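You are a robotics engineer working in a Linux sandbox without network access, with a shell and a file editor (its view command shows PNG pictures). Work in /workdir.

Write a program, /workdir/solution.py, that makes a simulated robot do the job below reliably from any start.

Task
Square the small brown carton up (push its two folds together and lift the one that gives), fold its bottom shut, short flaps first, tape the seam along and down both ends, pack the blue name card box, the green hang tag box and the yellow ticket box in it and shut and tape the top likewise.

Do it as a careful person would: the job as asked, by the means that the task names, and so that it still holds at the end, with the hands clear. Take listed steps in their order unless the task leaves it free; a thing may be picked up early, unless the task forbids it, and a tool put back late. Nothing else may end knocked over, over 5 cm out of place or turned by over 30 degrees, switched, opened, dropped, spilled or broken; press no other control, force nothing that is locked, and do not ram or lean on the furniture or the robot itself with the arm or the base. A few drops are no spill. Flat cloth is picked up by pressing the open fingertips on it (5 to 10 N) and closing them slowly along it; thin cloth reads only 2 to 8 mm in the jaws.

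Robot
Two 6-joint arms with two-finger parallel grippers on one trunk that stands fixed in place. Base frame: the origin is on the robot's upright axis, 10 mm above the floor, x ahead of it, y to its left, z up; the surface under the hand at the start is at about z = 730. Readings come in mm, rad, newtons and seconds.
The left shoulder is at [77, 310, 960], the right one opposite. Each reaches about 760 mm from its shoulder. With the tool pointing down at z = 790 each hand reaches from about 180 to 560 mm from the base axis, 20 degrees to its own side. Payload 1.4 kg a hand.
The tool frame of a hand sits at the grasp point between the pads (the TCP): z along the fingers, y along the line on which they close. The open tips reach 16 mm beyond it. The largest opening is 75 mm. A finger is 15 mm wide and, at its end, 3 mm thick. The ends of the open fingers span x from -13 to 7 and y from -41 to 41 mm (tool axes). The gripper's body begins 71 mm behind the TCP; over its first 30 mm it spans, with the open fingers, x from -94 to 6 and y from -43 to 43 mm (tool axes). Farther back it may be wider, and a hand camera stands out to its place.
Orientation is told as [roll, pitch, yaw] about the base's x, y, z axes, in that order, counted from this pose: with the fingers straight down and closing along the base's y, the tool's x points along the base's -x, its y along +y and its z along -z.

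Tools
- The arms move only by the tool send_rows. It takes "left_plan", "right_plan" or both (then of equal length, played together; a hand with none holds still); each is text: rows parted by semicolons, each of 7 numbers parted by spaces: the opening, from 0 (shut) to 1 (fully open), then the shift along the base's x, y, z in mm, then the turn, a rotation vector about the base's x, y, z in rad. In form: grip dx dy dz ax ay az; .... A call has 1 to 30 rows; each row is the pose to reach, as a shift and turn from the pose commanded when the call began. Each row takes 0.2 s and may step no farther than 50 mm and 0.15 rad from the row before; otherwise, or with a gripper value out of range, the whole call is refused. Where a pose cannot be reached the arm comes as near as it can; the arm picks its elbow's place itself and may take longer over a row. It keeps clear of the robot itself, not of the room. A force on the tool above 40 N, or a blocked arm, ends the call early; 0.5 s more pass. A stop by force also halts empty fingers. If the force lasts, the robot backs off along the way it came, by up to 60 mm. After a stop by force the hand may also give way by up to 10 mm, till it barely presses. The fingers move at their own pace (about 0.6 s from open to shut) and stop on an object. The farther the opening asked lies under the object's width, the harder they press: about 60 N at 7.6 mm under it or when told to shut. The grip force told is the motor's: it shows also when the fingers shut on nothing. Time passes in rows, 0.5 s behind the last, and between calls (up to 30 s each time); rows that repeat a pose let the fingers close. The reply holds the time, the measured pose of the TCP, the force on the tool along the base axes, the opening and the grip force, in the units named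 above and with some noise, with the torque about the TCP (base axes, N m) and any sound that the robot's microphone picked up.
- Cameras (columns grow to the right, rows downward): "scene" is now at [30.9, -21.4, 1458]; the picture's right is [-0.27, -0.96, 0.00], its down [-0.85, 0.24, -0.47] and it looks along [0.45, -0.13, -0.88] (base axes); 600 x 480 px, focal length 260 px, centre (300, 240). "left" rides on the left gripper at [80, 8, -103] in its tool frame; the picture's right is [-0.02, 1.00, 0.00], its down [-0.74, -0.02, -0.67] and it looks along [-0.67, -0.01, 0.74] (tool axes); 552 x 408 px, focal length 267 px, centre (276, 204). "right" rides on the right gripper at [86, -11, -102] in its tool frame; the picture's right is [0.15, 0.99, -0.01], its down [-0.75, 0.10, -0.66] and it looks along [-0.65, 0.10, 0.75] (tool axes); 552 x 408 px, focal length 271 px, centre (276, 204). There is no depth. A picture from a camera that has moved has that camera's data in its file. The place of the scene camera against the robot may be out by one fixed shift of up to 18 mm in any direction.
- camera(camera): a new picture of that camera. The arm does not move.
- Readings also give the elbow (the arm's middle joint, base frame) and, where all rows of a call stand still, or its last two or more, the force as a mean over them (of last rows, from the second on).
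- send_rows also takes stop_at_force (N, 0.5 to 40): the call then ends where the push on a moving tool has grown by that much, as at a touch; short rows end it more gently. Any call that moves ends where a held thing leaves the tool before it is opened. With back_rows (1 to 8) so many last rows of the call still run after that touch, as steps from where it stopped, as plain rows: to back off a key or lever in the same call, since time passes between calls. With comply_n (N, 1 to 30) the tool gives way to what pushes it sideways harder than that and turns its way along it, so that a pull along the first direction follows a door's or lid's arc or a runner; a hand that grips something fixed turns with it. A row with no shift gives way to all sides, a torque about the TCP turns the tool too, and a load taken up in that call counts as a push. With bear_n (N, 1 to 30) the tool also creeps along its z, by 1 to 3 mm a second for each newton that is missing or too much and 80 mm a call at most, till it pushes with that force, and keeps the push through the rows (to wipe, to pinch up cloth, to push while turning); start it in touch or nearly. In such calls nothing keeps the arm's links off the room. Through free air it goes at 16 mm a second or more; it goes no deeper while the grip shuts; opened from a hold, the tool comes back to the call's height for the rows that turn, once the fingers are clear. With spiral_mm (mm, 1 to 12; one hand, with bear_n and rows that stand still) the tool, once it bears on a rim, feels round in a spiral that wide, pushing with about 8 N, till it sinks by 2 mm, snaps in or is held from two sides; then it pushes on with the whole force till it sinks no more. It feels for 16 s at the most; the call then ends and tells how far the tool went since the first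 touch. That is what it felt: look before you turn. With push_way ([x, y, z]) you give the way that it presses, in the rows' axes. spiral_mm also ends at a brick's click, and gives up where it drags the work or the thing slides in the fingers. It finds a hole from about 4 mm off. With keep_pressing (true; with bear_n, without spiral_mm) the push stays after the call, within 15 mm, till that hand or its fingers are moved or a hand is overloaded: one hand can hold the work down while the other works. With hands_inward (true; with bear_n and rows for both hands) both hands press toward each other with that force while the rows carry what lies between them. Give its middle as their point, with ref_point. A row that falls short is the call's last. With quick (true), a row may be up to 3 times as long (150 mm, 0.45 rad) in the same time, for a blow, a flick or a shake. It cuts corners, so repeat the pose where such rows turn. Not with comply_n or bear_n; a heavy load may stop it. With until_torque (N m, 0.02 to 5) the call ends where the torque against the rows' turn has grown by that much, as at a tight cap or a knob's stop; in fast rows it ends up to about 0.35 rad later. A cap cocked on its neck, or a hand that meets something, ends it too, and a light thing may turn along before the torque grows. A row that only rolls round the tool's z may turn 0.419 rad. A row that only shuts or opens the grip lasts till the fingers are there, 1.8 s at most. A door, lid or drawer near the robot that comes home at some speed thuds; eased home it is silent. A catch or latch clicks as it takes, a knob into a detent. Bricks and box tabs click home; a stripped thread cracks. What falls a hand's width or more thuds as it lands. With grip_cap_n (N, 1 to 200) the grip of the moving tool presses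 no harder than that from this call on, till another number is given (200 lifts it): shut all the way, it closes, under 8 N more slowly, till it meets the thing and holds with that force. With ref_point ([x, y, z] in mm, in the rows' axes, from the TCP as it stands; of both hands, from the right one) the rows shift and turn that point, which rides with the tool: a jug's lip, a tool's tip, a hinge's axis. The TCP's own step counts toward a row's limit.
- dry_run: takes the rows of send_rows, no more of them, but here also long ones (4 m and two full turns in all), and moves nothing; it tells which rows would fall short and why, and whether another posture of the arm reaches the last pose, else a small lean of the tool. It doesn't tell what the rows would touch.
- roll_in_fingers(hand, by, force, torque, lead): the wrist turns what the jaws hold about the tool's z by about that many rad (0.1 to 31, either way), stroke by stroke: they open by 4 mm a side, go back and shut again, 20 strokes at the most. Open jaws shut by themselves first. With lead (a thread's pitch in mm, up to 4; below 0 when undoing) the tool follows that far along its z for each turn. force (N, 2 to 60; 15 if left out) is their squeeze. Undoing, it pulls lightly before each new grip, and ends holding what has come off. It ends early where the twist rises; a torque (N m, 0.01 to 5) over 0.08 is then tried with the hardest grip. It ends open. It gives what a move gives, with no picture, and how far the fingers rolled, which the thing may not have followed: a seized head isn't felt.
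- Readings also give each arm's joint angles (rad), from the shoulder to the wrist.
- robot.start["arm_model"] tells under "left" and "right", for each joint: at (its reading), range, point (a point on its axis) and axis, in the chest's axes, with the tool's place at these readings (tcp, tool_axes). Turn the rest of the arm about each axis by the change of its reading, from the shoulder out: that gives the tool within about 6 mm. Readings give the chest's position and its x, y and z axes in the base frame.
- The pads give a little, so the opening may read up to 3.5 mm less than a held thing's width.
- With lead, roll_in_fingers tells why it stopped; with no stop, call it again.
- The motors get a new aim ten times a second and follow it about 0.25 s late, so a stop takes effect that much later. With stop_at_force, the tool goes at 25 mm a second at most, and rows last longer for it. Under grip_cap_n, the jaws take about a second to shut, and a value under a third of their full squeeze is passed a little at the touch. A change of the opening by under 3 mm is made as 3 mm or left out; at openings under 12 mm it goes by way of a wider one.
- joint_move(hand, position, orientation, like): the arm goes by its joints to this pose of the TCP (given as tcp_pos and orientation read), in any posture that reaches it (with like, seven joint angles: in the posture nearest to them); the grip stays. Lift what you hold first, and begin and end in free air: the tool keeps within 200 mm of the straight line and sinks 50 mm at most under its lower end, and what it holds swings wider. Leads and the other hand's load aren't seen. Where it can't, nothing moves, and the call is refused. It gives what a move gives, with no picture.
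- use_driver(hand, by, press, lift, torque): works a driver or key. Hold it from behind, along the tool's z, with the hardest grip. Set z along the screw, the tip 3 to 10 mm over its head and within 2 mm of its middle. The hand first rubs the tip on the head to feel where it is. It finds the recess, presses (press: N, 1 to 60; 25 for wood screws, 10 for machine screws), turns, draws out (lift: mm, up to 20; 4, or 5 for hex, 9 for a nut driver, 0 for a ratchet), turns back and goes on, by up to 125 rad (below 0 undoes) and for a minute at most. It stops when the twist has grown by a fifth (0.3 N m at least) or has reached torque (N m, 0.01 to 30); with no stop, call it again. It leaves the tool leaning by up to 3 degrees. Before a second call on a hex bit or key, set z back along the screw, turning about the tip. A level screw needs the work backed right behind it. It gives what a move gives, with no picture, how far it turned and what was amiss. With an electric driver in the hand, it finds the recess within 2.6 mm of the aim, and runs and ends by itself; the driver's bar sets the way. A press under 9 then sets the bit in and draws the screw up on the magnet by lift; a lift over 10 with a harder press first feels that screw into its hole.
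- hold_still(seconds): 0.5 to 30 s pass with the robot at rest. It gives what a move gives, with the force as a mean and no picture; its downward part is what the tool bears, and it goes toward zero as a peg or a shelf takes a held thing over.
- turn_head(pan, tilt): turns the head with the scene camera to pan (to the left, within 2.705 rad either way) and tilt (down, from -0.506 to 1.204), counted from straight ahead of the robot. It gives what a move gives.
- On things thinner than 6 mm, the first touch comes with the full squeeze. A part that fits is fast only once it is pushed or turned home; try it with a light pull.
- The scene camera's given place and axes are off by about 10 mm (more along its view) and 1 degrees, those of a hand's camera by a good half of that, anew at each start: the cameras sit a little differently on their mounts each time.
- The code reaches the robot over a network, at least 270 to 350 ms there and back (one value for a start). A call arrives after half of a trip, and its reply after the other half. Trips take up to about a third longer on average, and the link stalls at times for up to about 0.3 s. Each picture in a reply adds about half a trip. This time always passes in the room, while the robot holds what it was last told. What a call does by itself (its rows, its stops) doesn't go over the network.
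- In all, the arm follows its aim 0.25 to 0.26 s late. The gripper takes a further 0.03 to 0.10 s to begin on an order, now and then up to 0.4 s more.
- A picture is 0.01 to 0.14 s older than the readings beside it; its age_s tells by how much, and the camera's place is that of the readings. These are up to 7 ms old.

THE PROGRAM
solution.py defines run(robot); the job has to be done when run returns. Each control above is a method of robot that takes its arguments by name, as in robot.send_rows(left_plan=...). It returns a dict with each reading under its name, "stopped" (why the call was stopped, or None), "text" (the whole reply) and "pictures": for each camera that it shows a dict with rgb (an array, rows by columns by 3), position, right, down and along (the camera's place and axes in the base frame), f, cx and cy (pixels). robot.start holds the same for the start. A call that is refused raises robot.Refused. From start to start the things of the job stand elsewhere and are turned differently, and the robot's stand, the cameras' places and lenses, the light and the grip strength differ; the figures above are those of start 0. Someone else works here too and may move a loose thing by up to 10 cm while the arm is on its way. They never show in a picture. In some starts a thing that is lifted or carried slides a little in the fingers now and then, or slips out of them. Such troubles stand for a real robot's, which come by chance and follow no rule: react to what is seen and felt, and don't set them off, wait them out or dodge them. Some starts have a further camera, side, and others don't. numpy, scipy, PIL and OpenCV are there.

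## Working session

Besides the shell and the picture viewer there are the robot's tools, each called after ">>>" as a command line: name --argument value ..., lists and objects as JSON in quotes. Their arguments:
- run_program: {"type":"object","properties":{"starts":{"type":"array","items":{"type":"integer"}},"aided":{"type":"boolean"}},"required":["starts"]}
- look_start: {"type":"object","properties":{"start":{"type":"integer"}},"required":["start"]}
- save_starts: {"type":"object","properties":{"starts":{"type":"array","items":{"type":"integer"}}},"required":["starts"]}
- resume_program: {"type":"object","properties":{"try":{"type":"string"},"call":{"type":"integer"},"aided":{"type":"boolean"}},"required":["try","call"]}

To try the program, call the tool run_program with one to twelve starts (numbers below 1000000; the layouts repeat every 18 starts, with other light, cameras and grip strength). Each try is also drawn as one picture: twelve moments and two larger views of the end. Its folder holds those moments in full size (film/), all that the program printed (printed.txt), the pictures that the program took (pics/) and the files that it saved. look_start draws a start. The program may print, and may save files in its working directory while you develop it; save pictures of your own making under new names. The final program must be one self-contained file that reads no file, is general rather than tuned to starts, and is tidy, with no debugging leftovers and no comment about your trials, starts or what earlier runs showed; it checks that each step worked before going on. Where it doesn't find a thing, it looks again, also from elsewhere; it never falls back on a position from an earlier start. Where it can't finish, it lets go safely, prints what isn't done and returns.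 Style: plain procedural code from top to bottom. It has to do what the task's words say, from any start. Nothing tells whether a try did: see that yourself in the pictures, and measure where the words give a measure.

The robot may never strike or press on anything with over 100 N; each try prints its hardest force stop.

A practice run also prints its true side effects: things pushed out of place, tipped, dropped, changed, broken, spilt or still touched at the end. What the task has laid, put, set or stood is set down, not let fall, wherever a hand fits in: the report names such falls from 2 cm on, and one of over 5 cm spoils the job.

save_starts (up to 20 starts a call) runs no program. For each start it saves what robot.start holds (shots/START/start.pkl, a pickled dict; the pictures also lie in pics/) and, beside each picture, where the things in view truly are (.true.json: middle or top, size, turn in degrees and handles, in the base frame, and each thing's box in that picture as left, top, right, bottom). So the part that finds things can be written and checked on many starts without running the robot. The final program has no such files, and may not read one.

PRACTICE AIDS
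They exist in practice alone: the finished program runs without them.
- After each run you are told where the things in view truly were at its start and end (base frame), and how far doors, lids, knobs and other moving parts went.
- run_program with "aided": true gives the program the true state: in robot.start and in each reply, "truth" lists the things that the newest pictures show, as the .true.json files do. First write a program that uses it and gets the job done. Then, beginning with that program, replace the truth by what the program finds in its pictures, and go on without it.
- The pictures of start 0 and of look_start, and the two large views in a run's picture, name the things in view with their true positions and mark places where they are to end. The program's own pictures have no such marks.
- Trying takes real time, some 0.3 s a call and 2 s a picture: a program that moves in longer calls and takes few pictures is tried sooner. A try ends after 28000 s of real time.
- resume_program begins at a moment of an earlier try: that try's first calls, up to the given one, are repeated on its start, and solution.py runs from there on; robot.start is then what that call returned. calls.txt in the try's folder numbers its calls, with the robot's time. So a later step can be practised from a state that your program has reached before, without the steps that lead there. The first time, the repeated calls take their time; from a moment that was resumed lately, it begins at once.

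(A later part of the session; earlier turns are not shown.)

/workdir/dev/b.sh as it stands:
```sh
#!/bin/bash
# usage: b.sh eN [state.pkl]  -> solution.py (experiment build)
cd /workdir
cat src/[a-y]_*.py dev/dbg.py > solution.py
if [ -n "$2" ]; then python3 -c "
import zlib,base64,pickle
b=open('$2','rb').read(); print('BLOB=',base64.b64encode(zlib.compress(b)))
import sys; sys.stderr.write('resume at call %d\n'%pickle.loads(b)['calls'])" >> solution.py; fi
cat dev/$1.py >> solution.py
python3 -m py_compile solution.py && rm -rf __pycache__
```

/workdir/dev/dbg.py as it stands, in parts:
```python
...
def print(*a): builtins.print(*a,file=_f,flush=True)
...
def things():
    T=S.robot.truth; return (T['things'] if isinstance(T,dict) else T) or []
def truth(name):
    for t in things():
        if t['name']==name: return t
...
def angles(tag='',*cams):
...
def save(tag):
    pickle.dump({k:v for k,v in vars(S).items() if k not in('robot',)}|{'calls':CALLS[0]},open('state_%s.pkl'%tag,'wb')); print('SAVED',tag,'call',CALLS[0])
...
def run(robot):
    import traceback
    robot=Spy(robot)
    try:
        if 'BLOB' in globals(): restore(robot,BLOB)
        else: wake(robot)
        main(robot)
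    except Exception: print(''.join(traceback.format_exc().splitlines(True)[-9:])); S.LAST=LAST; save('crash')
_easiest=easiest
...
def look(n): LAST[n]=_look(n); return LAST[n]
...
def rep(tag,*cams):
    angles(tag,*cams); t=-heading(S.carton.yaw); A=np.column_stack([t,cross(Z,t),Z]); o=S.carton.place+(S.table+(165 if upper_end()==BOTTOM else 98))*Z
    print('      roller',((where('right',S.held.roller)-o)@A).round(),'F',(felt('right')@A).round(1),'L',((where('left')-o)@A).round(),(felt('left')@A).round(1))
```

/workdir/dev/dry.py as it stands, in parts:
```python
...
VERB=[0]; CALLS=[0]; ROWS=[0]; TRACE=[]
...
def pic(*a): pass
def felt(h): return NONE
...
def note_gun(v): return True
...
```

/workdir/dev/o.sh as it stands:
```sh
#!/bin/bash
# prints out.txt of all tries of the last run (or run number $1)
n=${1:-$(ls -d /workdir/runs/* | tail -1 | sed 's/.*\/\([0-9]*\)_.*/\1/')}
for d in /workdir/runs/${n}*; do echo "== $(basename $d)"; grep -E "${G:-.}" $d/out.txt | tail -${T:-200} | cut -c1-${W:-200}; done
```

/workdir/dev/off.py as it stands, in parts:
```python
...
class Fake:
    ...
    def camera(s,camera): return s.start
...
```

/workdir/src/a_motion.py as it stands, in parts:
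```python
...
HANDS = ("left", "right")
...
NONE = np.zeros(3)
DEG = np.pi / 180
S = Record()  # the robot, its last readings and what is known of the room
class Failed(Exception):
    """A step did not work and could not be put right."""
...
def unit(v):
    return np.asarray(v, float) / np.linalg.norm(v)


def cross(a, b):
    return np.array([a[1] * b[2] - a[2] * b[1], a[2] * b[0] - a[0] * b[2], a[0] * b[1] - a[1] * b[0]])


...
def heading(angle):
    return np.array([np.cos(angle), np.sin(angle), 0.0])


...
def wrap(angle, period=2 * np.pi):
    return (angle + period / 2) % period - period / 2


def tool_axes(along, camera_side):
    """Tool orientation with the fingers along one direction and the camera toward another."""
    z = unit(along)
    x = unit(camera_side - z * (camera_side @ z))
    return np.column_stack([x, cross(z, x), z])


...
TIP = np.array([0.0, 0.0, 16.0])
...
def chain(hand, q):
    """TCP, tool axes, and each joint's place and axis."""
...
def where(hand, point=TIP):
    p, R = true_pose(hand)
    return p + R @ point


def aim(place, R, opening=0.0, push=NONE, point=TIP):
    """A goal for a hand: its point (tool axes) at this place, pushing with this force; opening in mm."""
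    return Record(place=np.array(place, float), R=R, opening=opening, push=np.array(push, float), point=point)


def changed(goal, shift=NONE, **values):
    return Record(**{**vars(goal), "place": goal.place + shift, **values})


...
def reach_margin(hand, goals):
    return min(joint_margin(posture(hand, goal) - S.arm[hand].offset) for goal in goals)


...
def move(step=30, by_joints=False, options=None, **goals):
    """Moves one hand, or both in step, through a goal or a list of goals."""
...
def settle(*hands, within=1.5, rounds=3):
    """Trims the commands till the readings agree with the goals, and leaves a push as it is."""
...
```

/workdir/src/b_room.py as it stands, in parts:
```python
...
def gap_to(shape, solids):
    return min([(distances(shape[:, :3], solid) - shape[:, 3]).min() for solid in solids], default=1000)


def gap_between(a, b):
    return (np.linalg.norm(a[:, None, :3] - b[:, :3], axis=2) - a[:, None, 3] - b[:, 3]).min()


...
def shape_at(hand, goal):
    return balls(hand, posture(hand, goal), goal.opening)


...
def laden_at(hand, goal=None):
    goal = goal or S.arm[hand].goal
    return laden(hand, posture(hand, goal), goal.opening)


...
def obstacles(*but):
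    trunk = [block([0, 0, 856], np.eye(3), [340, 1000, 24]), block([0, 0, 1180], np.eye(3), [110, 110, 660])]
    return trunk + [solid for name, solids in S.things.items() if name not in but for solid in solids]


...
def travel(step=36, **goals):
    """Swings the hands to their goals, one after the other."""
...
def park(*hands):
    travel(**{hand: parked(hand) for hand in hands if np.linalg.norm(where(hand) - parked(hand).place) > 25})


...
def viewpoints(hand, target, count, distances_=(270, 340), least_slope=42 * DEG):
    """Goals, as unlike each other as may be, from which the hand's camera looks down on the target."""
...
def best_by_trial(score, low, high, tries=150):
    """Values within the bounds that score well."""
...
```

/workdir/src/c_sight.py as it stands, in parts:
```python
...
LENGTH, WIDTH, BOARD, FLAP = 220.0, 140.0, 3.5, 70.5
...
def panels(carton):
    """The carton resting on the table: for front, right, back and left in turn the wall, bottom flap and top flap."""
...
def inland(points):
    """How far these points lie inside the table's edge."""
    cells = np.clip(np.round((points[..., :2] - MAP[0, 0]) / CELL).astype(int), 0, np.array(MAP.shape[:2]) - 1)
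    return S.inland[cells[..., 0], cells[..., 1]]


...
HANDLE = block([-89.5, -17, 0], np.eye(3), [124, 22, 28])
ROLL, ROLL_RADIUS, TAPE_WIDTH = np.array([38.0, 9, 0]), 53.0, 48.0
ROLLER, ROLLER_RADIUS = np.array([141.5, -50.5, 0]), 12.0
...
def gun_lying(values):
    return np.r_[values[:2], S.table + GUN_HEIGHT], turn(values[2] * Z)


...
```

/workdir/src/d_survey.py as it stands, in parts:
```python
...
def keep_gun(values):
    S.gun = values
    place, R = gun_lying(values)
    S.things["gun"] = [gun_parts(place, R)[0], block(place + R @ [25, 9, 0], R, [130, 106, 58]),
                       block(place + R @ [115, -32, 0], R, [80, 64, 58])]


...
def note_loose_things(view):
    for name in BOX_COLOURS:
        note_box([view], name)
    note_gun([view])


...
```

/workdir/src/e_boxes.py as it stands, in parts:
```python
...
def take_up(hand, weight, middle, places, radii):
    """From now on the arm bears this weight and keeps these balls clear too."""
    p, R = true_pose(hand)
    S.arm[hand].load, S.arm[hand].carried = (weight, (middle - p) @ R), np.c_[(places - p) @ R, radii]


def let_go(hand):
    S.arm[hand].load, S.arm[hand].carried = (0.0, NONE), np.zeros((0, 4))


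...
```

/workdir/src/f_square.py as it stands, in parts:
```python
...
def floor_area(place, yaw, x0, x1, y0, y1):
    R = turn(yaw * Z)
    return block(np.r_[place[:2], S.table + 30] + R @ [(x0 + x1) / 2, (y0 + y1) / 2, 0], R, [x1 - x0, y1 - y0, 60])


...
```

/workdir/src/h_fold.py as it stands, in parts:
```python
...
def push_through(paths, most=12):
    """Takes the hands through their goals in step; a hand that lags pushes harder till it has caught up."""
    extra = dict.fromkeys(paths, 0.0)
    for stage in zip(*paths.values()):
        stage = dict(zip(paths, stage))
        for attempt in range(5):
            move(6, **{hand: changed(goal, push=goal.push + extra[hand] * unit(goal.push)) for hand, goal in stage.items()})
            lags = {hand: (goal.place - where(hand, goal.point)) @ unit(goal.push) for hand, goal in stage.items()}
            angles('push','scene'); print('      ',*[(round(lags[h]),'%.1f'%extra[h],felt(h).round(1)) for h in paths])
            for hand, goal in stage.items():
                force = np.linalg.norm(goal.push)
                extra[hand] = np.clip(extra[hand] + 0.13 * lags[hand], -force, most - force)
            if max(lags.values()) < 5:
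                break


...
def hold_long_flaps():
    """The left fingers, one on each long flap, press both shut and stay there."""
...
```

```bash
cd /workdir && sed -i '1d' dev/e22.py; grep -l "BLOB\|QB=" dev/e*.py; sed -n '1,/^def job/p' dev/s10.py | cut -c1-330; grep -n "def poses" -A8 dev/s4.py | cut -c1-300
```

```text
exec(open('dev/s4.py').read().split("def job")[0])
trunk=obstacles(*S.things)
def cmd(h,g,push,w=0):
    q=posture(h,g); L=chain(h,q); e=torques(L,push,g.place)
    if w: e=e+torques(L,w*Z,g.balls[5,:3]*.6+g.balls[4,:3]*.4)
    return q+e/STIFFNESS
def leaf(foot):
    slant=turn(20*DEG*Y); return [block(np.array([foot,-150,S.table])+slant@[10,0,145],slant,[20,560,290])]
def gun_part(h,c,gam,th,gx,pl,edge):
    t=heading(gam*DEG); e=99; LF=leaf(edge+410); ph=[]
    for H in (165,98):
        L=((-125,H-55,80),(-125,H+12,80),(-70,H+12,80),(40,H+12,60),(130,H+10,pl),(125,H-8,pl),(125,H-68,pl),(128,H-68,57)); F=[6*t,NONE,-12*Z,-8*Z,NONE,-6*t,-6*t,-6*t]
        G=poses(c,gam,th,L,gx); Qs=[cmd(h,g,f,4.5) for g,f in zip(G,F)]; B=[balls(h,q,22) for q in Qs]
        e=min(e,reach_margin(h,G)/DEG,min(joint_margin(q) for q in Qs)/DEG,min(gap_to(b[:-8],trunk)-20 for b in B)/2,min(gap_to(g.balls,LF+trunk)-10 for g in G)/2,min(gap_between(np.vstack([g.balls,b[:-16]]),b[-8:])-10 for g,b in zip(G,B))/2)
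        if H==165: ph=[(np.vstack(B[a:b]),np.vstack([g.balls for g in G[a:b]])) for a,b in ((0,3),(5,8))]
    ex=113*abs(t[0])+73*abs(t[1]); e=min(e,(c[0]-ex-edge)/1+5,(edge+410-c[0]-ex)/2)
    return e,ph
def hold_part(h,c,gam,v,sh,gun,f):
    t=heading(gam*DEG); g=aim(c+v[0]*t+v[1]*cross(t,Z)+(S.table+165)*Z,chain(h,[-0.7*SIDE[h],0,np.pi/2,*v[2:]])[1]); q=cmd(h,g,-f*Z)
    return min(gap_between(balls(h,q,0),sh),gap_between(shape_at(h,g),gun)+15,3*(min(joint_margin(q),reach_margin(h,[g,changed(g,60*Z)]))/DEG)+20,300*(-g.R[2,2]-0.6)+30)
def job(a):
9:def poses(c,gam,th,L,gx=-58):
10-    t=heading(gam*DEG); TG=tool_axes(np.array([np.sin(th*DEG),0,-np.cos(th*DEG)]),X); pt=(ROLLER-[gx,-17,0])@TG; out=[]
11-    for s,z,pit in L:
12-        G=gun_axes(t,pit); g=aim(c+s*t+(S.table+z)*Z,G@TG,20,point=pt)
13-        g.balls=np.c_[g.place+(GB[:,:3]-ROLLER)@G.T,GB[:,3]]; out.append(g)
14-    return out
15-NAMES=['f']*12+['grip']*7+['cam']*4+['knuck','link','elbow','elb2','wrist']+['fore']*5+['upper']*6+['root']*2+['handle']*5+['roll','fr','roller']
16-def job(a):
17-    c,gam,th=a; c=np.r_[c,0.]; trunk=obstacles(*S.things); t=heading(gam*DEG)
```

```bash
cd /workdir && cat > src/i_tape.py <<'EOF'

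# ---------------------------------------------------------------- handling the tape gun

GUN_WEIGHT, GUN_MIDDLE = 4.5, np.array([15.0, -8, 0])
GUN_BALLS = np.array([*([x, -17, 0, 16] for x in range(-140, -20, 25)), [100, -35, 0, 32], [135, -45, 0, 28],
                      *(np.r_[ROLL + 27 * heading(k * np.pi / 3), 32] for k in range(6))])
# Grips on the handle: how far along it, the fingers' tilt toward the roll, and the camera's side.
TAPING_GRIP = (-52, 12, 1)
CARRYING_GRIPS = [(-72, tilt, -1) for tilt in (10, 22, 34, 44)]


def gun_grasp(values, grip):
    (place, R), (along, tilt, side) = gun_lying(values), grip
    return aim(place + R @ [along, HANDLE.middle[1], -2],
               tool_axes(np.sin(tilt * DEG) * R[:, 0] - np.cos(tilt * DEG) * Z, side * R[:, 0]), 60, point=-6 * X)


def grip_margin(values, grip):
    grasp = gun_grasp(values, grip)
    return reach_margin("right", [grasp, changed(grasp, 70 * Z)]) / DEG


def look_over_gun():
    for attempt in range(2):
        for goal in viewpoints("right", gun_lying(S.gun)[0], 3, (250, 310), 50 * DEG):
            travel(right=goal)
            if note_gun([look("right")]):
                return
        look_round()
    raise Failed("the tape gun is not found")


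def pick_gun(grip):
    grasp = gun_grasp(S.gun, grip)
    travel(right=changed(grasp, 70 * Z))
    settle("right", within=2)
    move(10, right=grasp)
    settle("right", within=2)
    move(options=dict(grip_cap_n=200), right=[changed(grasp, opening=0)] * 5)
    del S.things["gun"]
    place, R = gun_lying(S.gun)
    take_up("right", GUN_WEIGHT, place + R @ GUN_MIDDLE, place + GUN_BALLS[:, :3] @ R.T, GUN_BALLS[:, 3])
    S.held = Record(roller=grasp.point + (place + R @ ROLLER - grasp.place) @ grasp.R, axes=grasp.R.T @ R)
    move(12, right=changed(grasp, 70 * Z, opening=0))


def put_gun(values, grip):
    put = changed(gun_grasp(values, grip), opening=0)
    travel(22, right=changed(put, 60 * Z))
    settle("right", within=3)
    move(8, right=put)
    let_go("right")
    move(12, right=[put] + [changed(put, up * Z, opening=60) for up in (0, 0, 0, 70)])
    keep_gun(values)


def lay_gun_ready():
    """Unless the gun can be taken for taping as it lies, turns it on the table so that it can."""
    look_over_gun()
    S.gun_home, S.gun_grip = S.gun, None
    if grip_margin(S.gun, TAPING_GRIP) > 6:
        return
    S.gun_grip = max(CARRYING_GRIPS, key=lambda grip: min(10, grip_margin(S.gun, grip)))
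    solids = obstacles("gun") + [floor_area(S.folding.place, S.folding.yaw, -300, 300, -140, 140)]

    def score(values):
        place, R = gun_lying(values)
        shape = np.c_[place + GUN_BALLS[:, :3] @ R.T, GUN_BALLS[:, 3]]
        room = [grip_margin(values, TAPING_GRIP) - 12, grip_margin(values, S.gun_grip) - 12, gap_to(shape, solids) - 30,
                inland(shape[2:]).min() - 35]
        return 10 * np.minimum(room, 0).sum() - np.linalg.norm((values - S.gun) * [1, 1, 120])

    ready = best_by_trial(score, [250, -700, -2.6], [600, -330, 1.8]); print('ready', S.gun, ready, score(ready), S.gun_grip)
    pick_gun(S.gun_grip)
    put_gun(ready, S.gun_grip)


def roller_at(place, way, pitch, push=NONE):
    """The gun's roller at this place, the handle leading along the way and raised by pitch."""
    x = -np.cos(pitch * DEG) * way - np.sin(pitch * DEG) * Z
    z = cross(Z, way)
    return aim(place, np.column_stack([x, cross(z, x), z]) @ S.held.axes.T, 0, push, S.held.roller)


# ---------------------------------------------------------------- taping

WALL = LENGTH / 2 + BOARD + ROLLER_RADIUS  # from the carton's middle to the roller on an end wall
FIRST_TAIL, LAST_TAIL = 55.0, 66.0  # so far the roller goes down the ends
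STEEP, SHALLOW = 72, 42  # the gun's pitch on the far end and on the near one


def steadying(top, way, gun_goals):
    """The left fingertips on the shut carton beside the seam, clear of the right arm as it goes through its goals."""
    right_arm = np.vstack([laden_at("right", goal) for goal in gun_goals])
    solids = obstacles("carton")

    def goal(v):
        return aim(top + v[0] * way + 52 * cross(way, Z), chain("left", [-0.5, 0, np.pi / 2, *v[1:]])[1])

    def score(v):
        goals = [goal(v), changed(goal(v), 40 * Z)]
        shape = np.vstack([shape_at("left", g)[:-2] for g in goals])
        return min(gap_between(shape[4:], right_arm), gap_to(shape[:28], solids), 4 * reach_margin("left", goals) / DEG,
                   -400 * goals[0].R[2, 2] - 330)

    return goal(best_by_trial(score, [-60, 0.6, -0.9, -2], [0, 2, 0.9, 2]))


def tape_seam():
    """Rolls the gun up the far end, along the seam and down the near end, and cuts the tape there."""
    way, wall = -heading(wrap(S.carton.yaw, np.pi)), panels(S.carton)[0]
    top = S.carton.place + (wall.middle[2] + wall.half[2] + BOARD) * Z

    def at(along, up, pitch, forward=0, down=0):
        return roller_at(top + along * way + up * Z, way, pitch, forward * way - down * Z)

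    def roll(*stages):
        for stage in stages:
            move(6, right=at(*stage))
            settle("right", within=3, rounds=2); rep(str(stage))

    def touched(direction):
        return direction * ((where("right", S.held.roller) - S.arm["right"].goal.place) @ direction)

    travel(22, right=at(-WALL - 15, 40, STEEP))
    roll((-WALL - 18, -10, STEEP), (-WALL - 15, -FIRST_TAIL, STEEP), (-WALL, -FIRST_TAIL, STEEP, 2),
         (-WALL, -FIRST_TAIL, STEEP, 6.5)); rep('first','scene','left')
    top = top + touched(way)
    roll((-WALL, -32, STEEP, 6), (-WALL, -14, STEEP, 5), (-WALL, -2, STEEP, 2), (-WALL + 4, 10, STEEP),
         (-WALL + 18, 12, STEEP, 0, 1), (-WALL + 22, 12, STEEP, 0, 8))
    top = top + touched(Z)
    roll((-70, 12, STEEP, 0, 10), (-45, 12, STEEP, 0, 14)); rep('top','scene','left'); save('top')
    along = [(10, 12, 64, 0, 12), (55, 12, 56, 0, 10), (85, 12, 48, 0, 9), (102, 12, 45, 0, 8), (110, 14, 45),
             (WALL + 4, 8, SHALLOW), (WALL + 4, -8, SHALLOW), (WALL, -8, SHALLOW, -2), (WALL, -10, SHALLOW, -6.5)]
    steady = steadying(top, way, [at(*stage) for stage in [(-45, 12, STEEP), *along[::2], (WALL, -LAST_TAIL, 58)]])
    holding = changed(S.arm["left"].goal, push=NONE)
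    move(12, left=[holding, changed(holding, 20 * Z), changed(steady, place=holding.place + 25 * Z + 70 * cross(way, Z)),
                   changed(steady, 20 * Z + 10 * cross(way, Z))])
    settle("left", within=3)
    move(6, left=[steady, changed(steady, push=-14 * Z)]); rep('held','scene','left')
    roll(*along)
    top = top + touched(way)
    roll((WALL, -36, SHALLOW, -6.5), (WALL, -LAST_TAIL, SHALLOW, -6.5)); rep('down','scene','left'); save('down')
    S.heard = ""
    for pitch in (50, 56, 62, 68):
        roll((WALL + 0.45 * (pitch - 49), -LAST_TAIL, pitch, -6.5))
        if "snap" in S.heard:
            break
    move(8, right=[changed(S.arm["right"].goal, push=NONE), at(WALL + 20, -LAST_TAIL, 45)])
    move(12, left=[steady, changed(steady, 60 * Z)])
    park("left")
    move(15, right=at(WALL + 25, 50, 60))
EOF
cat >> src/d_survey.py <<'EOF'


def look_round():
    park(*HANDS)
    note_loose_things(look("scene"))
EOF
python3 - <<'EOF'
import re
s=open('/workdir/dev/dbg.py').read()
s=s.replace("angles(tag,*cams); t=-heading(S.carton.yaw); A=np.column_stack([t,cross(Z,t),Z]); o=S.carton.place+(S.table+(165","angles(tag,*cams); t=-heading(wrap(S.carton.yaw,np.pi)); A=np.column_stack([t,cross(Z,t),Z]); o=S.carton.place+(S.table+(165")
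open('/workdir/dev/dbg.py','w').write(s)
EOF
cat > dev/e24.py <<'EOF'
def main(robot):
    VERB[0]=0
    lay_gun_ready(); look_over_gun(); print(S.gun,truth('red tape gun')); pick_gun(TAPING_GRIP); save('gun')
    hold_long_flaps(); save('held')
    tape_seam(); angles('end','scene'); save('taped')
    put_gun(S.gun,TAPING_GRIP); park('right'); angles('end','scene'); save('put')
EOF
cat dev/t.sh; time python3 dev/dry.py e24 runs/049_start22/state_creased.pkl 22 33 45
```

```text
#!/bin/bash
W=400 /workdir/dev/o.sh $1 | sed 's/ L \[.*//;s/R\[[^]]*\] y[-0-9]* t[0-9]*//;s/[a-z]*f=90 *//g;s/lw=[0-9]* *//;s/NOTE [0-9]* None//' | tr '\n' '~' | sed 's/~  *roller/ roller/g' | tr '~' '\n'
ready [ 337.63 -542.58    0.12] [ 328.14 -545.45    0.3 ] -23.830411110841755 (-72, 10, -1)
[ 328.14 -545.45    0.3 ] None
SAVE gun calls 14 rows 151
       (0, '0.0', array([0., 0., 0.]))
       (0, '-0.0', array([0., 0., 0.]))
       (0, '-0.0', array([0., 0., 0.]))
       (0, '-0.0', array([0., 0., 0.]))
       (0, '-0.1', array([0., 0., 0.]))
       (0, '-0.1', array([0., 0., 0.]))
SAVE held calls 22 rows 192
   ! 22 travel:115 tape_seam:125 {'r j2': -7}
   ! 24 roll:119 tape_seam:126 {'r j2': -2}
SAVE top calls 36 rows 320
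   ! 36 tape_seam:137 main:5 {'arms': -25}
SAVE down calls 49 rows 437
SAVE taped calls 57 rows 516
SAVE put calls 63 rows 620
calls 63 rows 620
real	0m3.067s
user	0m3.102s
sys	0m0.084s
```

View /workdir/dev/m1.png

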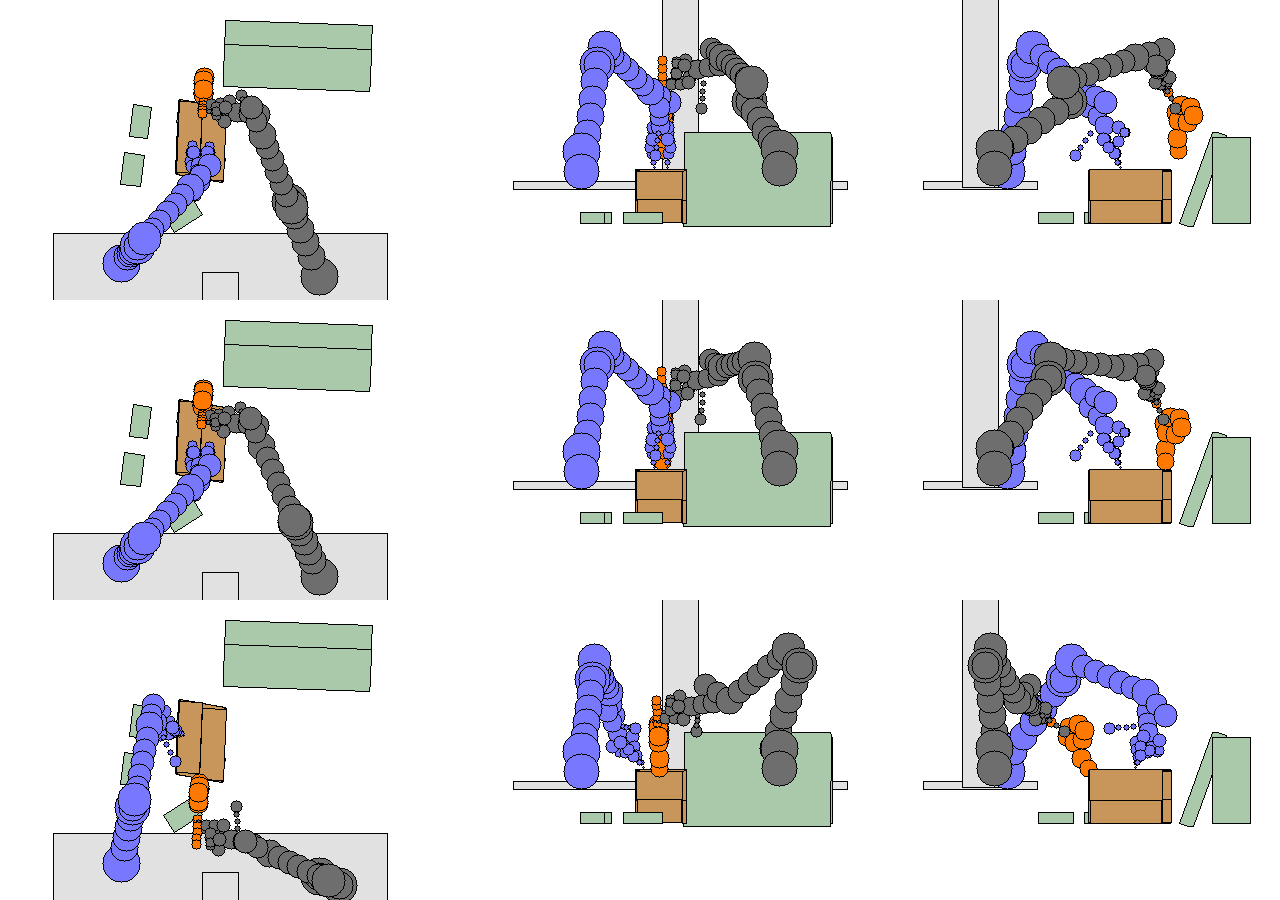

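```bash
cd /workdir && python3 - <<'EOF'
s=open('/workdir/src/i_tape.py').read()
s=s.replace("""changed(holding, 20 * Z), changed(steady, place=holding.place + 25 * Z + 70 * cross(way, Z)),
                   changed(steady, 20 * Z + 10 * cross(way, Z))])
""","""changed(holding, 20 * Z + 10 * way), changed(holding, 35 * Z + 20 * way + 110 * cross(way, Z))])
    travel(left=changed(steady, 30 * Z + 15 * cross(way, Z)))
""")
s=s.replace("travel(22, right=at(-WALL - 15, 40, STEEP))\n    roll((-WALL - 18, -10, STEEP), ","travel(22, right=at(-WALL + 5, 45, STEEP - 8))\n    roll((-WALL - 14, 10, STEEP - 4), ")
open('/workdir/src/i_tape.py','w').write(s)
s=open('/workdir/src/h_fold.py').read()
s=s.replace("""            angles('push','scene'); print('      ',*[(round(lags[h]),'%.1f'%extra[h],felt(h).round(1)) for h in paths])\n""","")
open('/workdir/src/h_fold.py','w').write(s)
EOF
python3 dev/dry.py e24 runs/049_start22/state_creased.pkl; dev/b.sh e24 runs/049_start22/state_creased.pkl
```

```text
ready [ 337.63 -542.58    0.12] [ 328.14 -545.45    0.3 ] -23.830411110841755 (-72, 10, -1)
[ 328.14 -545.45    0.3 ] None
SAVE gun calls 14 rows 151
SAVE held calls 22 rows 192
SAVE top calls 37 rows 314
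SAVE down calls 51 rows 437
SAVE taped calls 59 rows 516
SAVE put calls 65 rows 620
calls 65 rows 620resume at call 173
```

>>> resume_program --try "049_start22" --call 173 --aided true

```text
start 22: the program ran to its end; ended at 673 s after 128 calls; force stops 0; side effects: none; picture: runs/050_start22/film.png
truly, at the start (base frame, mm): small brown carton middle [332.0, -135.0, 739.0], turned -93.0 degrees; blue name card box middle [216.0, 116.0, 753.0], turned -56.0 degrees; small brown carton inside top [293.0, -133.0, 810.0], turned -93.0 degrees; green hang tag box middle [467.0, 127.0, 753.0], turned -155.0 degrees; yellow ticket box middle [349.0, 198.0, 753.0], turned 151.0 degrees; small brown carton left bottom flap middle [257.0, -91.0, 745.0], turned to 0.0 degrees (shut 90.0, open 0.0); small brown carton front bottom flap middle [251.0, -131.0, 739.0], turned to 0.0 degrees (shut 90.0, open 0.0); small brown carton left wall middle [334.0, -95.0, 745.0], turned to 2.0 degrees (shut 90.0, open 0.0); small brown carton left top flap middle [412.0, -100.0, 745.0], turned to 0.0 degrees (shut 90.0, open 0.0); small brown carton front top flap middle [413.0, -140.0, 739.0], turned to 0.0 degrees (shut 90.0, open 0.0); small brown carton back bottom flap middle [243.0, -270.0, 747.0], turned to 0.0 degrees (shut 90.0, open 0.0); small brown carton back wall middle [324.0, -275.0, 747.0], turned to 178.0 degrees (shut 90.0, open 0.0); small brown carton back top flap middle [405.0, -280.0, 747.0], turned to 0.0 degrees (shut 90.0, open 0.0)
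truly, at the end (base frame, mm): small brown carton middle [442.0, -13.0, 853.0], turned -1.0 degrees; blue name card box middle [216.0, 116.0, 753.0], turned -56.0 degrees; small brown carton inside top [442.0, 59.0, 893.0], turned -1.0 degrees; green hang tag box middle [502.0, 238.0, 753.0], turned 173.0 degrees; yellow ticket box middle [358.0, 264.0, 753.0], turned 174.0 degrees; red tape gun middle [319.0, -538.0, 766.0], turned 18.0 degrees; small brown carton back wall middle [450.0, 130.0, 853.0], turned to 92.7 degrees (shut 90.0, open 0.0); small brown carton back bottom flap middle [449.0, 95.0, 899.0], turned to 90.3 degrees (shut 90.0, open 0.0)
truly, parts that move: small brown carton left bottom flap turns from 90 (shut) to 0 (open) degrees: 0 at the start, 0 to 91.9 on the way, 90 at the end; small brown carton front bottom flap turns from 90 (shut) to 0 (open) degrees: 0 at the start, -1.5 to 90.4 on the way, 90.3 at the end; small brown carton left wall turns from 90 (shut) to 0 (open) degrees: 2 at the start, 2 to 87.3 on the way, 87.3 at the end; small brown carton left top flap turns from 90 (shut) to 0 (open) degrees: 0 at the start, 0 to 0 on the way, 0 at the end; small brown carton front top flap turns from 90 (shut) to 0 (open) degrees: 0 at the start, 0 to 3.8 on the way, 1.2 at the end; small brown carton back bottom flap turns from 90 (shut) to 0 (open) degrees: 0 at the start, -1.5 to 90.3 on the way, 90.3 at the end; small brown carton back wall turns from 90 (shut) to 0 (open) degrees: 178 at the start, 92.7 to 178 on the way, 92.7 at the end; small brown carton back top flap turns from 90 (shut) to 0 (open) degrees: 0 at the start, -3 to 1.5 on the way, -0.1 at the end
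```

```bash
cd /workdir && dev/t.sh
```

```text
== 050_start22
ready [ 337.76 -544.51    0.12] [ 326.78 -545.08    0.29] -22.88198571149846 (-72, 10, -1)
[ 327.04 -542.53    0.31] {'name': 'red tape gun', 'centre': [322.0, -539.0, 766.0], 'size': [307.0, 125.0, 58.0], 'yaw': 17.0, 'tilt': 0, 'foot_top_z': [737.0, 795.0], 'handles': [[238.0, -583.0, 766.0]]}
SAVED gun call 191
## 204 held 496.6 S[440 -12 853] y-1 t90 sh=87
SAVED held call 204
## 210 (-139.5, 10, 68) 516.9  S[440 -11 853] y-1 t90 sh=87 roller [-142.   -0.    7.] F [-0.3  0.4  5.2]
## 213 (-140.5, -55.0, 72) 522.0  S[440 -11 853] y-1 t90 sh=87 roller [-143.   -1.  -53.] F [-0.3  0.7  5.4]
## 215 (-125.5, -55.0, 72, 2) 524.7  S[440 -11 853] y-1 t90 sh=87 roller [-128.    2.  -53.] F [ 0.5 -2.6  0.6]
## 217 (-125.5, -55.0, 72, 6.5) 527.0  S[440 -11 853] y-1 t90 sh=87 roller [-122.    2.  -54.] F [ 4.8 -3.1  2.2]
## 219 first 527.0  S[440 -11 853] y-1 t90 sh=87 roller [-122.    2.  -54.] F [ 4.8 -3.1  2.2]
 ['heard: rip']
## 222 (-125.5, -32, 72, 6) 531.9  S[440 -11 853] y-1 t90 sh=87 roller [-120.   -1.  -32.] F [ 4.7 -2.5  4.1]
 ['heard: rip']
## 223 (-125.5, -14, 72, 5) 533.6  S[440 -11 853] y-1 t90 sh=87 roller [-120.   -2.  -13.] F [ 4.1 -1.8  4.2]
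## 226 (-125.5, -2, 72, 2) 537.5  S[440 -11 853] y-1 t90 sh=87 roller [-115.   -4.    2.] F [ 0.5 -0.4  3. ]
## 227 (-121.5, 10, 72) 538.9  S[440 -11 853] y-1 t90 sh=87 roller [-120.   -0.    9.] F [-0.9 -0.8  3.4]
## 229 (-107.5, 12, 72, 0, 1) 541.4  S[440 -11 853] y-1 t90 sh=87 roller [-105.    3.    6.] F [-0.1 -0.5  3.7]
 ['heard: rip']
## 232 (-103.5, 12, 72, 0, 8) 545.0  S[440 -11 853] y-1 t90 sh=87 roller [-100.    4.    4.] F [ 1.2  0.3 -2.3]
 ['heard: rip']
 ['heard: rip']
## 235 (-70, 12, 72, 0, 10) 549.4  S[440 -11 853] y-1 t90 sh=87 roller [-67.   3.   1.] F [ 2.2  0.  -3.7]
 ['heard: rip']
## 238 (-45, 12, 72, 0, 14) 553.6  S[440 -11 853] y-1 t90 sh=87 roller [-43.   3.  -1.] F [ 3.   0.  -7.4]
## 240 top 553.6  S[440 -11 853] y-1 t90 sh=87 roller [-43.   3.  -1.] F [ 3.   0.  -7.4]
SAVED top call 240
## 245 held 567.4  S[440 -12 853] y-1 t90 sh=87 roller [-42.   3.  -1.] F [ 2.9  0.  -7.6]
 ['heard: rip, rip']
## 248 (10, 12, 64, 0, 12) 574.1  S[439 -12 853] y-1 t90 sh=87 roller [23.  1. -0.] F [ 1.4  1.2 -6.5]
 ['heard: rip']
## 251 (55, 12, 56, 0, 10) 579.6  S[439 -12 853] y-1 t90 sh=87 roller [63.  1.  1.] F [ 1.3  0.9 -4.6]
 ['heard: rip']
## 252 (85, 12, 48, 0, 9) 582.5  S[439 -12 853] y-1 t90 sh=87 roller [91.  0.  2.] F [ 2.5  1.8 -2.8]
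 ['heard: rip']
 ['heard: snap']
## 255 (102, 12, 45, 0, 8) 586.5  S[440 -12 853] y-1 t90 sh=87 roller [ 168.   71. -102.] F [-0.3 -0.3  4.3]
## 258 (110, 14, 45) 590.5  S[440 -12 853] y-1 t90 sh=87 roller [112.  -4.  11.] F [1.2 1.5 6. ]
## 261 (129.5, 8, 42) 594.6  S[440 -12 853] y-1 t90 sh=87 roller [132.  -2.   3.] F [3.2 3.3 7.3]
## 263 (129.5, -8, 42) 597.3  S[440 -12 853] y-1 t90 sh=87 roller [134.  -3. -15.] F [-0.  -0.6  3.2]
 ['heard: rip']
## 266 (125.5, -8, 42, -2) 600.7  S[440 -12 853] y-1 t90 sh=87 roller [122.   2. -12.] F [-0.7  0.3  3.8]
 ['heard: rip']
## 269 (125.5, -10, 42, -6.5) 604.4  S[442 -13 853] y-1 t90 sh=87 roller [78. 24. 16.] F [2.3 1.7 5.3]
 ['heard: snap']
## 272 (125.5, -36, 42, -6.5) 609.3  S[442 -13 853] y-1 t90 sh=87 roller [18. 23.  6.] F [1.9 1.2 5. ]
## 275 (125.5, -66.0, 42, -6.5) 613.8  S[442 -13 853] y-1 t90 sh=87 roller [ 5. 21.  4.] F [-1.1 -0.2 -0.6]
## 277 down 613.8  S[442 -13 853] y-1 t90 sh=87 roller [ 5. 21.  4.] F [-1.1 -0.2 -0.6]
SAVED down call 277
## 280 (125.95, -66.0, 50, -6.5) 619.3  S[442 -13 853] y-1 t90 sh=87 roller [-10.  22.   3.] F [3.8 2.7 3.6]
 ['heard: rip']
## 283 (128.65, -66.0, 56, -6.5) 623.2  S[442 -13 853] y-1 t90 sh=87 roller [-17.  17.   3.] F [3.  2.  2.7]
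## 286 (131.35, -66.0, 62, -6.5) 626.8  S[442 -13 853] y-1 t90 sh=87 roller [-24.  14.   4.] F [2.1 1.7 2.5]
 ['heard: rip']
## 289 (134.05, -66.0, 68, -6.5) 630.7  S[442 -13 853] y-1 t90 sh=87 roller [-30.   8.   4.] F [0.2 0.2 0. ]
 ['heard: rip']
 ['heard: snap, rip']
## 294 end 646.1  S[442 -13 853] y-1 t90 sh=87
SAVED taped call 294
## 301 end 672.8 S[442 -13 853] y-1 t90 sh=87
SAVED put call 301
```

```bash
cd /workdir && ls runs/050_start22/pics/*.png | xargs -n1 basename | tr '\n' ' '; python3 -c "
import cv2,glob,numpy as np
p=sorted(glob.glob('runs/050_start22/pics/*.png'))
sc=[cv2.imread(f) for f in p if 'scene' in f]; lf=[cv2.imread(f) for f in p if 'left' in f]
a=[cv2.resize(i[110:330,110:370],(416,352),interpolation=cv2.INTER_CUBIC) for i in (sc[1],sc[3],sc[-1])]
b=[cv2.resize(i,(416,308)) for i in lf[1:4]]
cv2.imwrite('dev/m1.png',np.vstack([np.hstack(a),np.hstack(b)]))"
```

```text
212_scene.png 214_right.png 225_right.png 244_scene.png 245_left.png 260_scene.png 261_left.png 281_scene.png 282_left.png 286_scene.png 287_left.png 319_scene.png 320_left.png 337_scene.png 344_scene.png 
```

View /workdir/dev/m1.png

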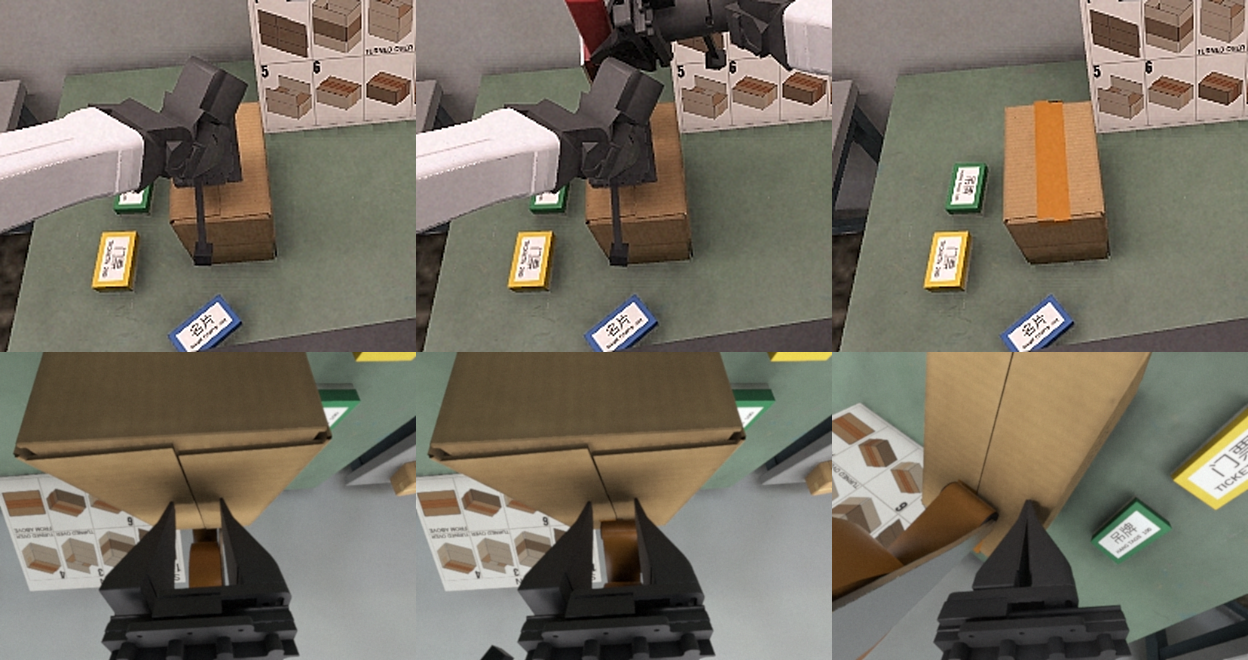

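```bash
cd /workdir && grep -A1 -E "first|top 5|held 567" runs/050_start22/out.txt | grep roller; python3 - <<'EOF'
s=open('/workdir/src/i_tape.py').read()
a=s.index("WALL = LENGTH"); b=s.index("def steadying")
s=s[:a]+'''# The roller's track is measured from the seam's middle: along the top, round the stepped edge and down the end wall.
EDGE_RADIUS = 6.5
TRACK_RADIUS = EDGE_RADIUS + ROLLER_RADIUS
TOP_END = LENGTH / 2 + BOARD - EDGE_RADIUS
WALL_START = TOP_END + np.pi / 2 * TRACK_RADIUS
FIRST, LAST = -WALL_START - 48, WALL_START + 60


def on_track(top, way, track, force=0.0, gap=0.0, steeper=0):
    """The gun's goal on its track. Near an edge it presses lightly, or the soft arm would send it over."""
    angle = np.clip((abs(track) - TOP_END) / TRACK_RADIUS, 0, np.pi / 2)
    out = np.cos(angle) * Z + np.sign(track) * np.sin(angle) * way
    core = top + np.clip(track, -TOP_END, TOP_END) * way - (EDGE_RADIUS + max(0, abs(track) - WALL_START)) * Z
    force = min(force, 1.2 + max(0, TOP_END - abs(track), abs(track) - WALL_START) / 7)
    pitch = np.interp(track, [FIRST, -WALL_START, -45, TOP_END, WALL_START + 25, LAST], [72, 70, 70, 34, 34, 41])
    return roller_at(core + (TRACK_RADIUS + gap) * out, way, pitch + steeper, -force * out)


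'''+s[b:s.index("def tape_seam")]+'''def tape_seam():
    """Rolls the gun up the far end, along the seam and down the near end, and cuts the tape there."""
    way = -heading(wrap(S.carton.yaw, np.pi))
    top, aside = S.carton.place + where("left")[2] * Z, cross(way, Z)

    def roll(force, *tracks, **how):
        for track in tracks:
            move(6, right=on_track(top, way, track, force, **how))
            settle("right", within=2.5, rounds=2); rep('%d %s'%(track,(S.arm['right'].goal.place-S.carton.place-(S.table+165)*Z)@np.c_[way,Z]//1))

    def touched(direction):
        return direction * ((where("right", S.held.roller) - S.arm["right"].goal.place) @ direction)

    travel(22, right=on_track(top, way, -TOP_END - 5, gap=35, steeper=-6))
    roll(0, -WALL_START + 5, FIRST, gap=15)
    roll(2, FIRST)
    roll(6, FIRST)
    top = top + touched(way)
    roll(6, -166, -152, -141, -131, -121, -111, -101, -90, -75)
    top = top + touched(Z)
    roll(10, -45); rep('top'); save('top')
    steady = steadying(top, way, [on_track(top, way, track) for track in np.linspace(-45, LAST, 6)])
    holding = changed(S.arm["left"].goal, push=NONE)
    move(12, left=[holding, changed(holding, 20 * Z + 10 * way), changed(holding, 35 * Z + 20 * way + 110 * aside)])
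    travel(left=changed(steady, 30 * Z + 15 * aside))
    settle("left", within=3)
    move(6, left=[steady, changed(steady, push=-14 * Z)]); rep('held'); S.top=top; save('steady')
    roll(7, -10, 25, 55, 75, 90, 101, 111, 121, 131, 141, 152, 166); rep('wall','scene','left')
    top = top + touched(way)
    roll(6, 181, LAST); rep('down','scene'); save('down')
    S.heard = ""
    for steeper in (8, 14, 20, 26):
        roll(6, LAST, steeper=steeper, gap=0.45 * (steeper - 8))
        if "snap" in S.heard:
            break
    move(8, right=[changed(S.arm["right"].goal, push=NONE), on_track(top, way, LAST, gap=20, steeper=8)])
    move(15, right=on_track(top, way, WALL_START - 14, gap=50, steeper=20))
    move(12, left=[steady, changed(steady, 60 * Z)])
    park("left")
'''
open('/workdir/src/i_tape.py','w').write(s)
EOF
cat > dev/e25.py <<'EOF'
def main(robot):
    VERB[0]=0
    tape_seam(); angles('end','scene'); save('taped')
    put_gun(S.gun,TAPING_GRIP); park('right'); angles('end','scene'); save('put')
    for s in (1,-1):
        t=S.carton.place+s*113*X+(S.table+160)*Z; V=viewpoints('left',t,40,(190,230),10*DEG)
        g=max(V,key=lambda g:unit(g.place+g.R@(S.camera['left'].place-TIP)-t)@(s*X+0.5*Z)); travel(left=g); pic('left')
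EOF
python3 dev/dry.py e25 runs/050_start22/state_held.pkl; dev/b.sh e25 runs/050_start22/state_held.pkl
```

```text
      roller [-122.    2.  -54.] F [ 4.8 -3.1  2.2] L [42. -4. -9.] [ -0.8   0.4 -18.6]
      roller [-43.   3.  -1.] F [ 3.   0.  -7.4] L [42. -6. -9.] [ -0.5   0.4 -18.3]
      roller [-42.   3.  -1.] F [ 2.9  0.  -7.6] L [-10. -56.  -9.] [ -0.8   2.2 -17. ]
SAVE top calls 17 rows 121
SAVE steady calls 20 rows 168
   ! 28 roll:129 tape_seam:149 {'r trunk': -3}
   ! 29 roll:129 tape_seam:149 {'r trunk': -4}
   ! 30 roll:129 tape_seam:149 {'r trunk': -4}
   ! 31 roll:129 tape_seam:149 {'r trunk': -3}
SAVE down calls 34 rows 242
SAVE taped calls 42 rows 313
SAVE put calls 48 rows 418
calls 51 rows 471resume at call 204
```

>>> resume_program --try "050_start22" --call 204 --aided true

```text
start 22: the program ran to its end; ended at 498 s after 0 calls; force stops 0; side effects: small carton back bottom is still touched; small carton front bottom is still touched; order gun is still touched; picture: runs/051_start22/film.png
truly, at the start (base frame, mm): small brown carton middle [332.0, -135.0, 739.0], turned -93.0 degrees; blue name card box middle [216.0, 116.0, 753.0], turned -56.0 degrees; small brown carton inside top [293.0, -133.0, 810.0], turned -93.0 degrees; green hang tag box middle [467.0, 127.0, 753.0], turned -155.0 degrees; yellow ticket box middle [349.0, 198.0, 753.0], turned 151.0 degrees; small brown carton left bottom flap middle [257.0, -91.0, 745.0], turned to 0.0 degrees (shut 90.0, open 0.0); small brown carton front bottom flap middle [251.0, -131.0, 739.0], turned to 0.0 degrees (shut 90.0, open 0.0); small brown carton left wall middle [334.0, -95.0, 745.0], turned to 2.0 degrees (shut 90.0, open 0.0); small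 brown carton left top flap middle [412.0, -100.0, 745.0], turned to 0.0 degrees (shut 90.0, open 0.0); small brown carton front top flap middle [413.0, -140.0, 739.0], turned to 0.0 degrees (shut 90.0, open 0.0); small brown carton back bottom flap middle [243.0, -270.0, 747.0], turned to 0.0 degrees (shut 90.0, open 0.0); small brown carton back wall middle [324.0, -275.0, 747.0], turned to 178.0 degrees (shut 90.0, open 0.0); small brown carton back top flap middle [405.0, -280.0, 747.0], turned to 0.0 degrees (shut 90.0, open 0.0)
truly, at the end (base frame, mm): small brown carton middle [440.0, -12.0, 853.0], turned -1.0 degrees; blue name card box middle [216.0, 116.0, 753.0], turned -56.0 degrees; small brown carton inside top [441.0, 60.0, 893.0], turned -1.0 degrees; green hang tag box middle [502.0, 238.0, 753.0], turned 173.0 degrees; yellow ticket box middle [358.0, 264.0, 753.0], turned 174.0 degrees; small brown carton left bottom flap middle [368.0, 60.0, 895.0], turned to 90.0 degrees (shut 90.0, open 0.0); small brown carton front bottom flap middle [440.0, 24.0, 899.0], turned to 90.2 degrees (shut 90.0, open 0.0); small brown carton back bottom flap middle [449.0, 96.0, 899.0], turned to 90.3 degrees (shut 90.0, open 0.0); red tape gun middle [324.0, -537.0, 840.0], turned 17.0 degrees; small brown carton left wall middle [333.0, 63.0, 853.0], turned to 87.3 degrees (shut 90.0, open 0.0); small brown carton back wall middle [449.0, 132.0, 853.0], turned to 92.7 degrees (shut 90.0, open 0.0); small brown carton left top flap middle [333.0, 63.0, 776.0], turned to 0.0 degrees (shut 90.0, open 0.0); leaflet middle [698.0, -227.0, 870.0], turned -92.0 degrees
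truly, parts that move: small brown carton left bottom flap turns from 90 (shut) to 0 (open) degrees: 0 at the start, 0 to 90 on the way, 90 at the end; small brown carton front bottom flap turns from 90 (shut) to 0 (open) degrees: 0 at the start, 0 to 90.3 on the way, 90.2 at the end; small brown carton left wall turns from 90 (shut) to 0 (open) degrees: 2 at the start, 2 to 87.3 on the way, 87.3 at the end; small brown carton left top flap turns from 90 (shut) to 0 (open) degrees: 0 at the start, 0 to 0 on the way, 0 at the end; small brown carton front top flap turns from 90 (shut) to 0 (open) degrees: 0 at the start, 0 to 0 on the way, 0 at the end; small brown carton back bottom flap turns from 90 (shut) to 0 (open) degrees: 0 at the start, 0 to 90.3 on the way, 90.3 at the end; small brown carton back wall turns from 90 (shut) to 0 (open) degrees: 178 at the start, 92.7 to 178 on the way, 92.7 at the end; small brown carton back top flap turns from 90 (shut) to 0 (open) degrees: 0 at the start, 0 to 0 on the way, 0 at the end
```

```bash
cd /workdir && dev/t.sh | sed 's/ y-1 t90 sh=87//'
```

```text
== 051_start22
    








^^
  File "solution.py", line 1588, in tape_seam
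    travel(22, right=on_track(top, way, -TOP_END - 5, gap=35, steeper=-6))
                     







^^^^^^^^^^^^^^^^^^^^^^^^^^^^^^^^^^^^^^^^^^^^
  File "solution.py", line 1554, in on_track
    pitch = np.interp(track, [FIRST, -WALL_START, -45, TOP_END, WALL_START + 25, LAST], [72, 70, 70, 34, 34, 41])
    return interp_func(x, xp, fp, left, right)
TypeError: float() argument must be a string or a real number, not 'dict'
SAVED crash call 204
```

```bash
cd /workdir && sed -i 's/\bLAST\b/SEEN/g' dev/dbg.py && sed -i "s/print(''.join(traceback.format_exc().splitlines(True)\[-9:\]))/print(''.join([l for l in traceback.format_exc().splitlines(True) if '^^' not in l and '~~' not in l][-9:]))/" dev/dbg.py && dev/b.sh e25 runs/050_start22/state_held.pkl
```

```text
resume at call 204
```

>>> resume_program --try "050_start22" --call 204 --aided true

```text
start 22: the program ran to its end; ended at 678 s after 94 calls; force stops 0; side effects: none; picture: runs/052_start22/film.png
truly, at the start (base frame, mm): small brown carton middle [332.0, -135.0, 739.0], turned -93.0 degrees; blue name card box middle [216.0, 116.0, 753.0], turned -56.0 degrees; small brown carton inside top [293.0, -133.0, 810.0], turned -93.0 degrees; green hang tag box middle [467.0, 127.0, 753.0], turned -155.0 degrees; yellow ticket box middle [349.0, 198.0, 753.0], turned 151.0 degrees; small brown carton left bottom flap middle [257.0, -91.0, 745.0], turned to 0.0 degrees (shut 90.0, open 0.0); small brown carton front bottom flap middle [251.0, -131.0, 739.0], turned to 0.0 degrees (shut 90.0, open 0.0); small brown carton left wall middle [334.0, -95.0, 745.0], turned to 2.0 degrees (shut 90.0, open 0.0); small brown carton left top flap middle [412.0, -100.0, 745.0],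 turned to 0.0 degrees (shut 90.0, open 0.0); small brown carton front top flap middle [413.0, -140.0, 739.0], turned to 0.0 degrees (shut 90.0, open 0.0); small brown carton back bottom flap middle [243.0, -270.0, 747.0], turned to 0.0 degrees (shut 90.0, open 0.0); small brown carton back wall middle [324.0, -275.0, 747.0], turned to 178.0 degrees (shut 90.0, open 0.0); small brown carton back top flap middle [405.0, -280.0, 747.0], turned to 0.0 degrees (shut 90.0, open 0.0)
truly, at the end (base frame, mm): small brown carton middle [440.0, -13.0, 853.0], turned -1.0 degrees; blue name card box middle [216.0, 116.0, 753.0], turned -56.0 degrees; small brown carton inside top [441.0, 59.0, 893.0], turned -1.0 degrees; green hang tag box middle [502.0, 238.0, 753.0], turned 173.0 degrees; small brown carton left bottom flap middle [368.0, 59.0, 895.0], turned to 90.0 degrees (shut 90.0, open 0.0); small brown carton left wall middle [332.0, 61.0, 853.0], turned to 87.3 degrees (shut 90.0, open 0.0); small brown carton front bottom flap middle [440.0, 22.0, 899.0], turned to 90.3 degrees (shut 90.0, open 0.0); small brown carton left top flap middle [332.0, 61.0, 776.0], turned to 0.0 degrees (shut 90.0, open 0.0); small brown carton back bottom flap middle [448.0, 95.0, 899.0], turned to 90.3 degrees (shut 90.0, open 0.0); small brown carton back wall middle [449.0, 130.0, 853.0], turned to 92.7 degrees (shut 90.0, open 0.0); small brown carton front top flap middle [440.0, -12.0, 772.0], turned to 1.9 degrees (shut 90.0, open 0.0); small brown carton back top flap middle [449.0, 131.0, 772.0], turned to -0.8 degrees (shut 90.0, open 0.0); red tape gun middle [320.0, -537.0, 766.0], turned 18.0 degrees
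truly, parts that move: small brown carton left bottom flap turns from 90 (shut) to 0 (open) degrees: 0 at the start, 0 to 90.1 on the way, 90 at the end; small brown carton front bottom flap turns from 90 (shut) to 0 (open) degrees: 0 at the start, 0 to 90.4 on the way, 90.3 at the end; small brown carton left wall turns from 90 (shut) to 0 (open) degrees: 2 at the start, 2 to 87.3 on the way, 87.3 at the end; small brown carton left top flap turns from 90 (shut) to 0 (open) degrees: 0 at the start, 0 to 0 on the way, 0 at the end; small brown carton front top flap turns from 90 (shut) to 0 (open) degrees: 0 at the start, 0 to 1.9 on the way, 1.9 at the end; small brown carton back bottom flap turns from 90 (shut) to 0 (open) degrees: 0 at the start, 0 to 90.3 on the way, 90.3 at the end; small brown carton back wall turns from 90 (shut) to 0 (open) degrees: 178 at the start, 92.7 to 178 on the way, 92.7 at the end; small brown carton back top flap turns from 90 (shut) to 0 (open) degrees: 0 at the start, -1.2 to 0 on the way, -0.8 at the end
```

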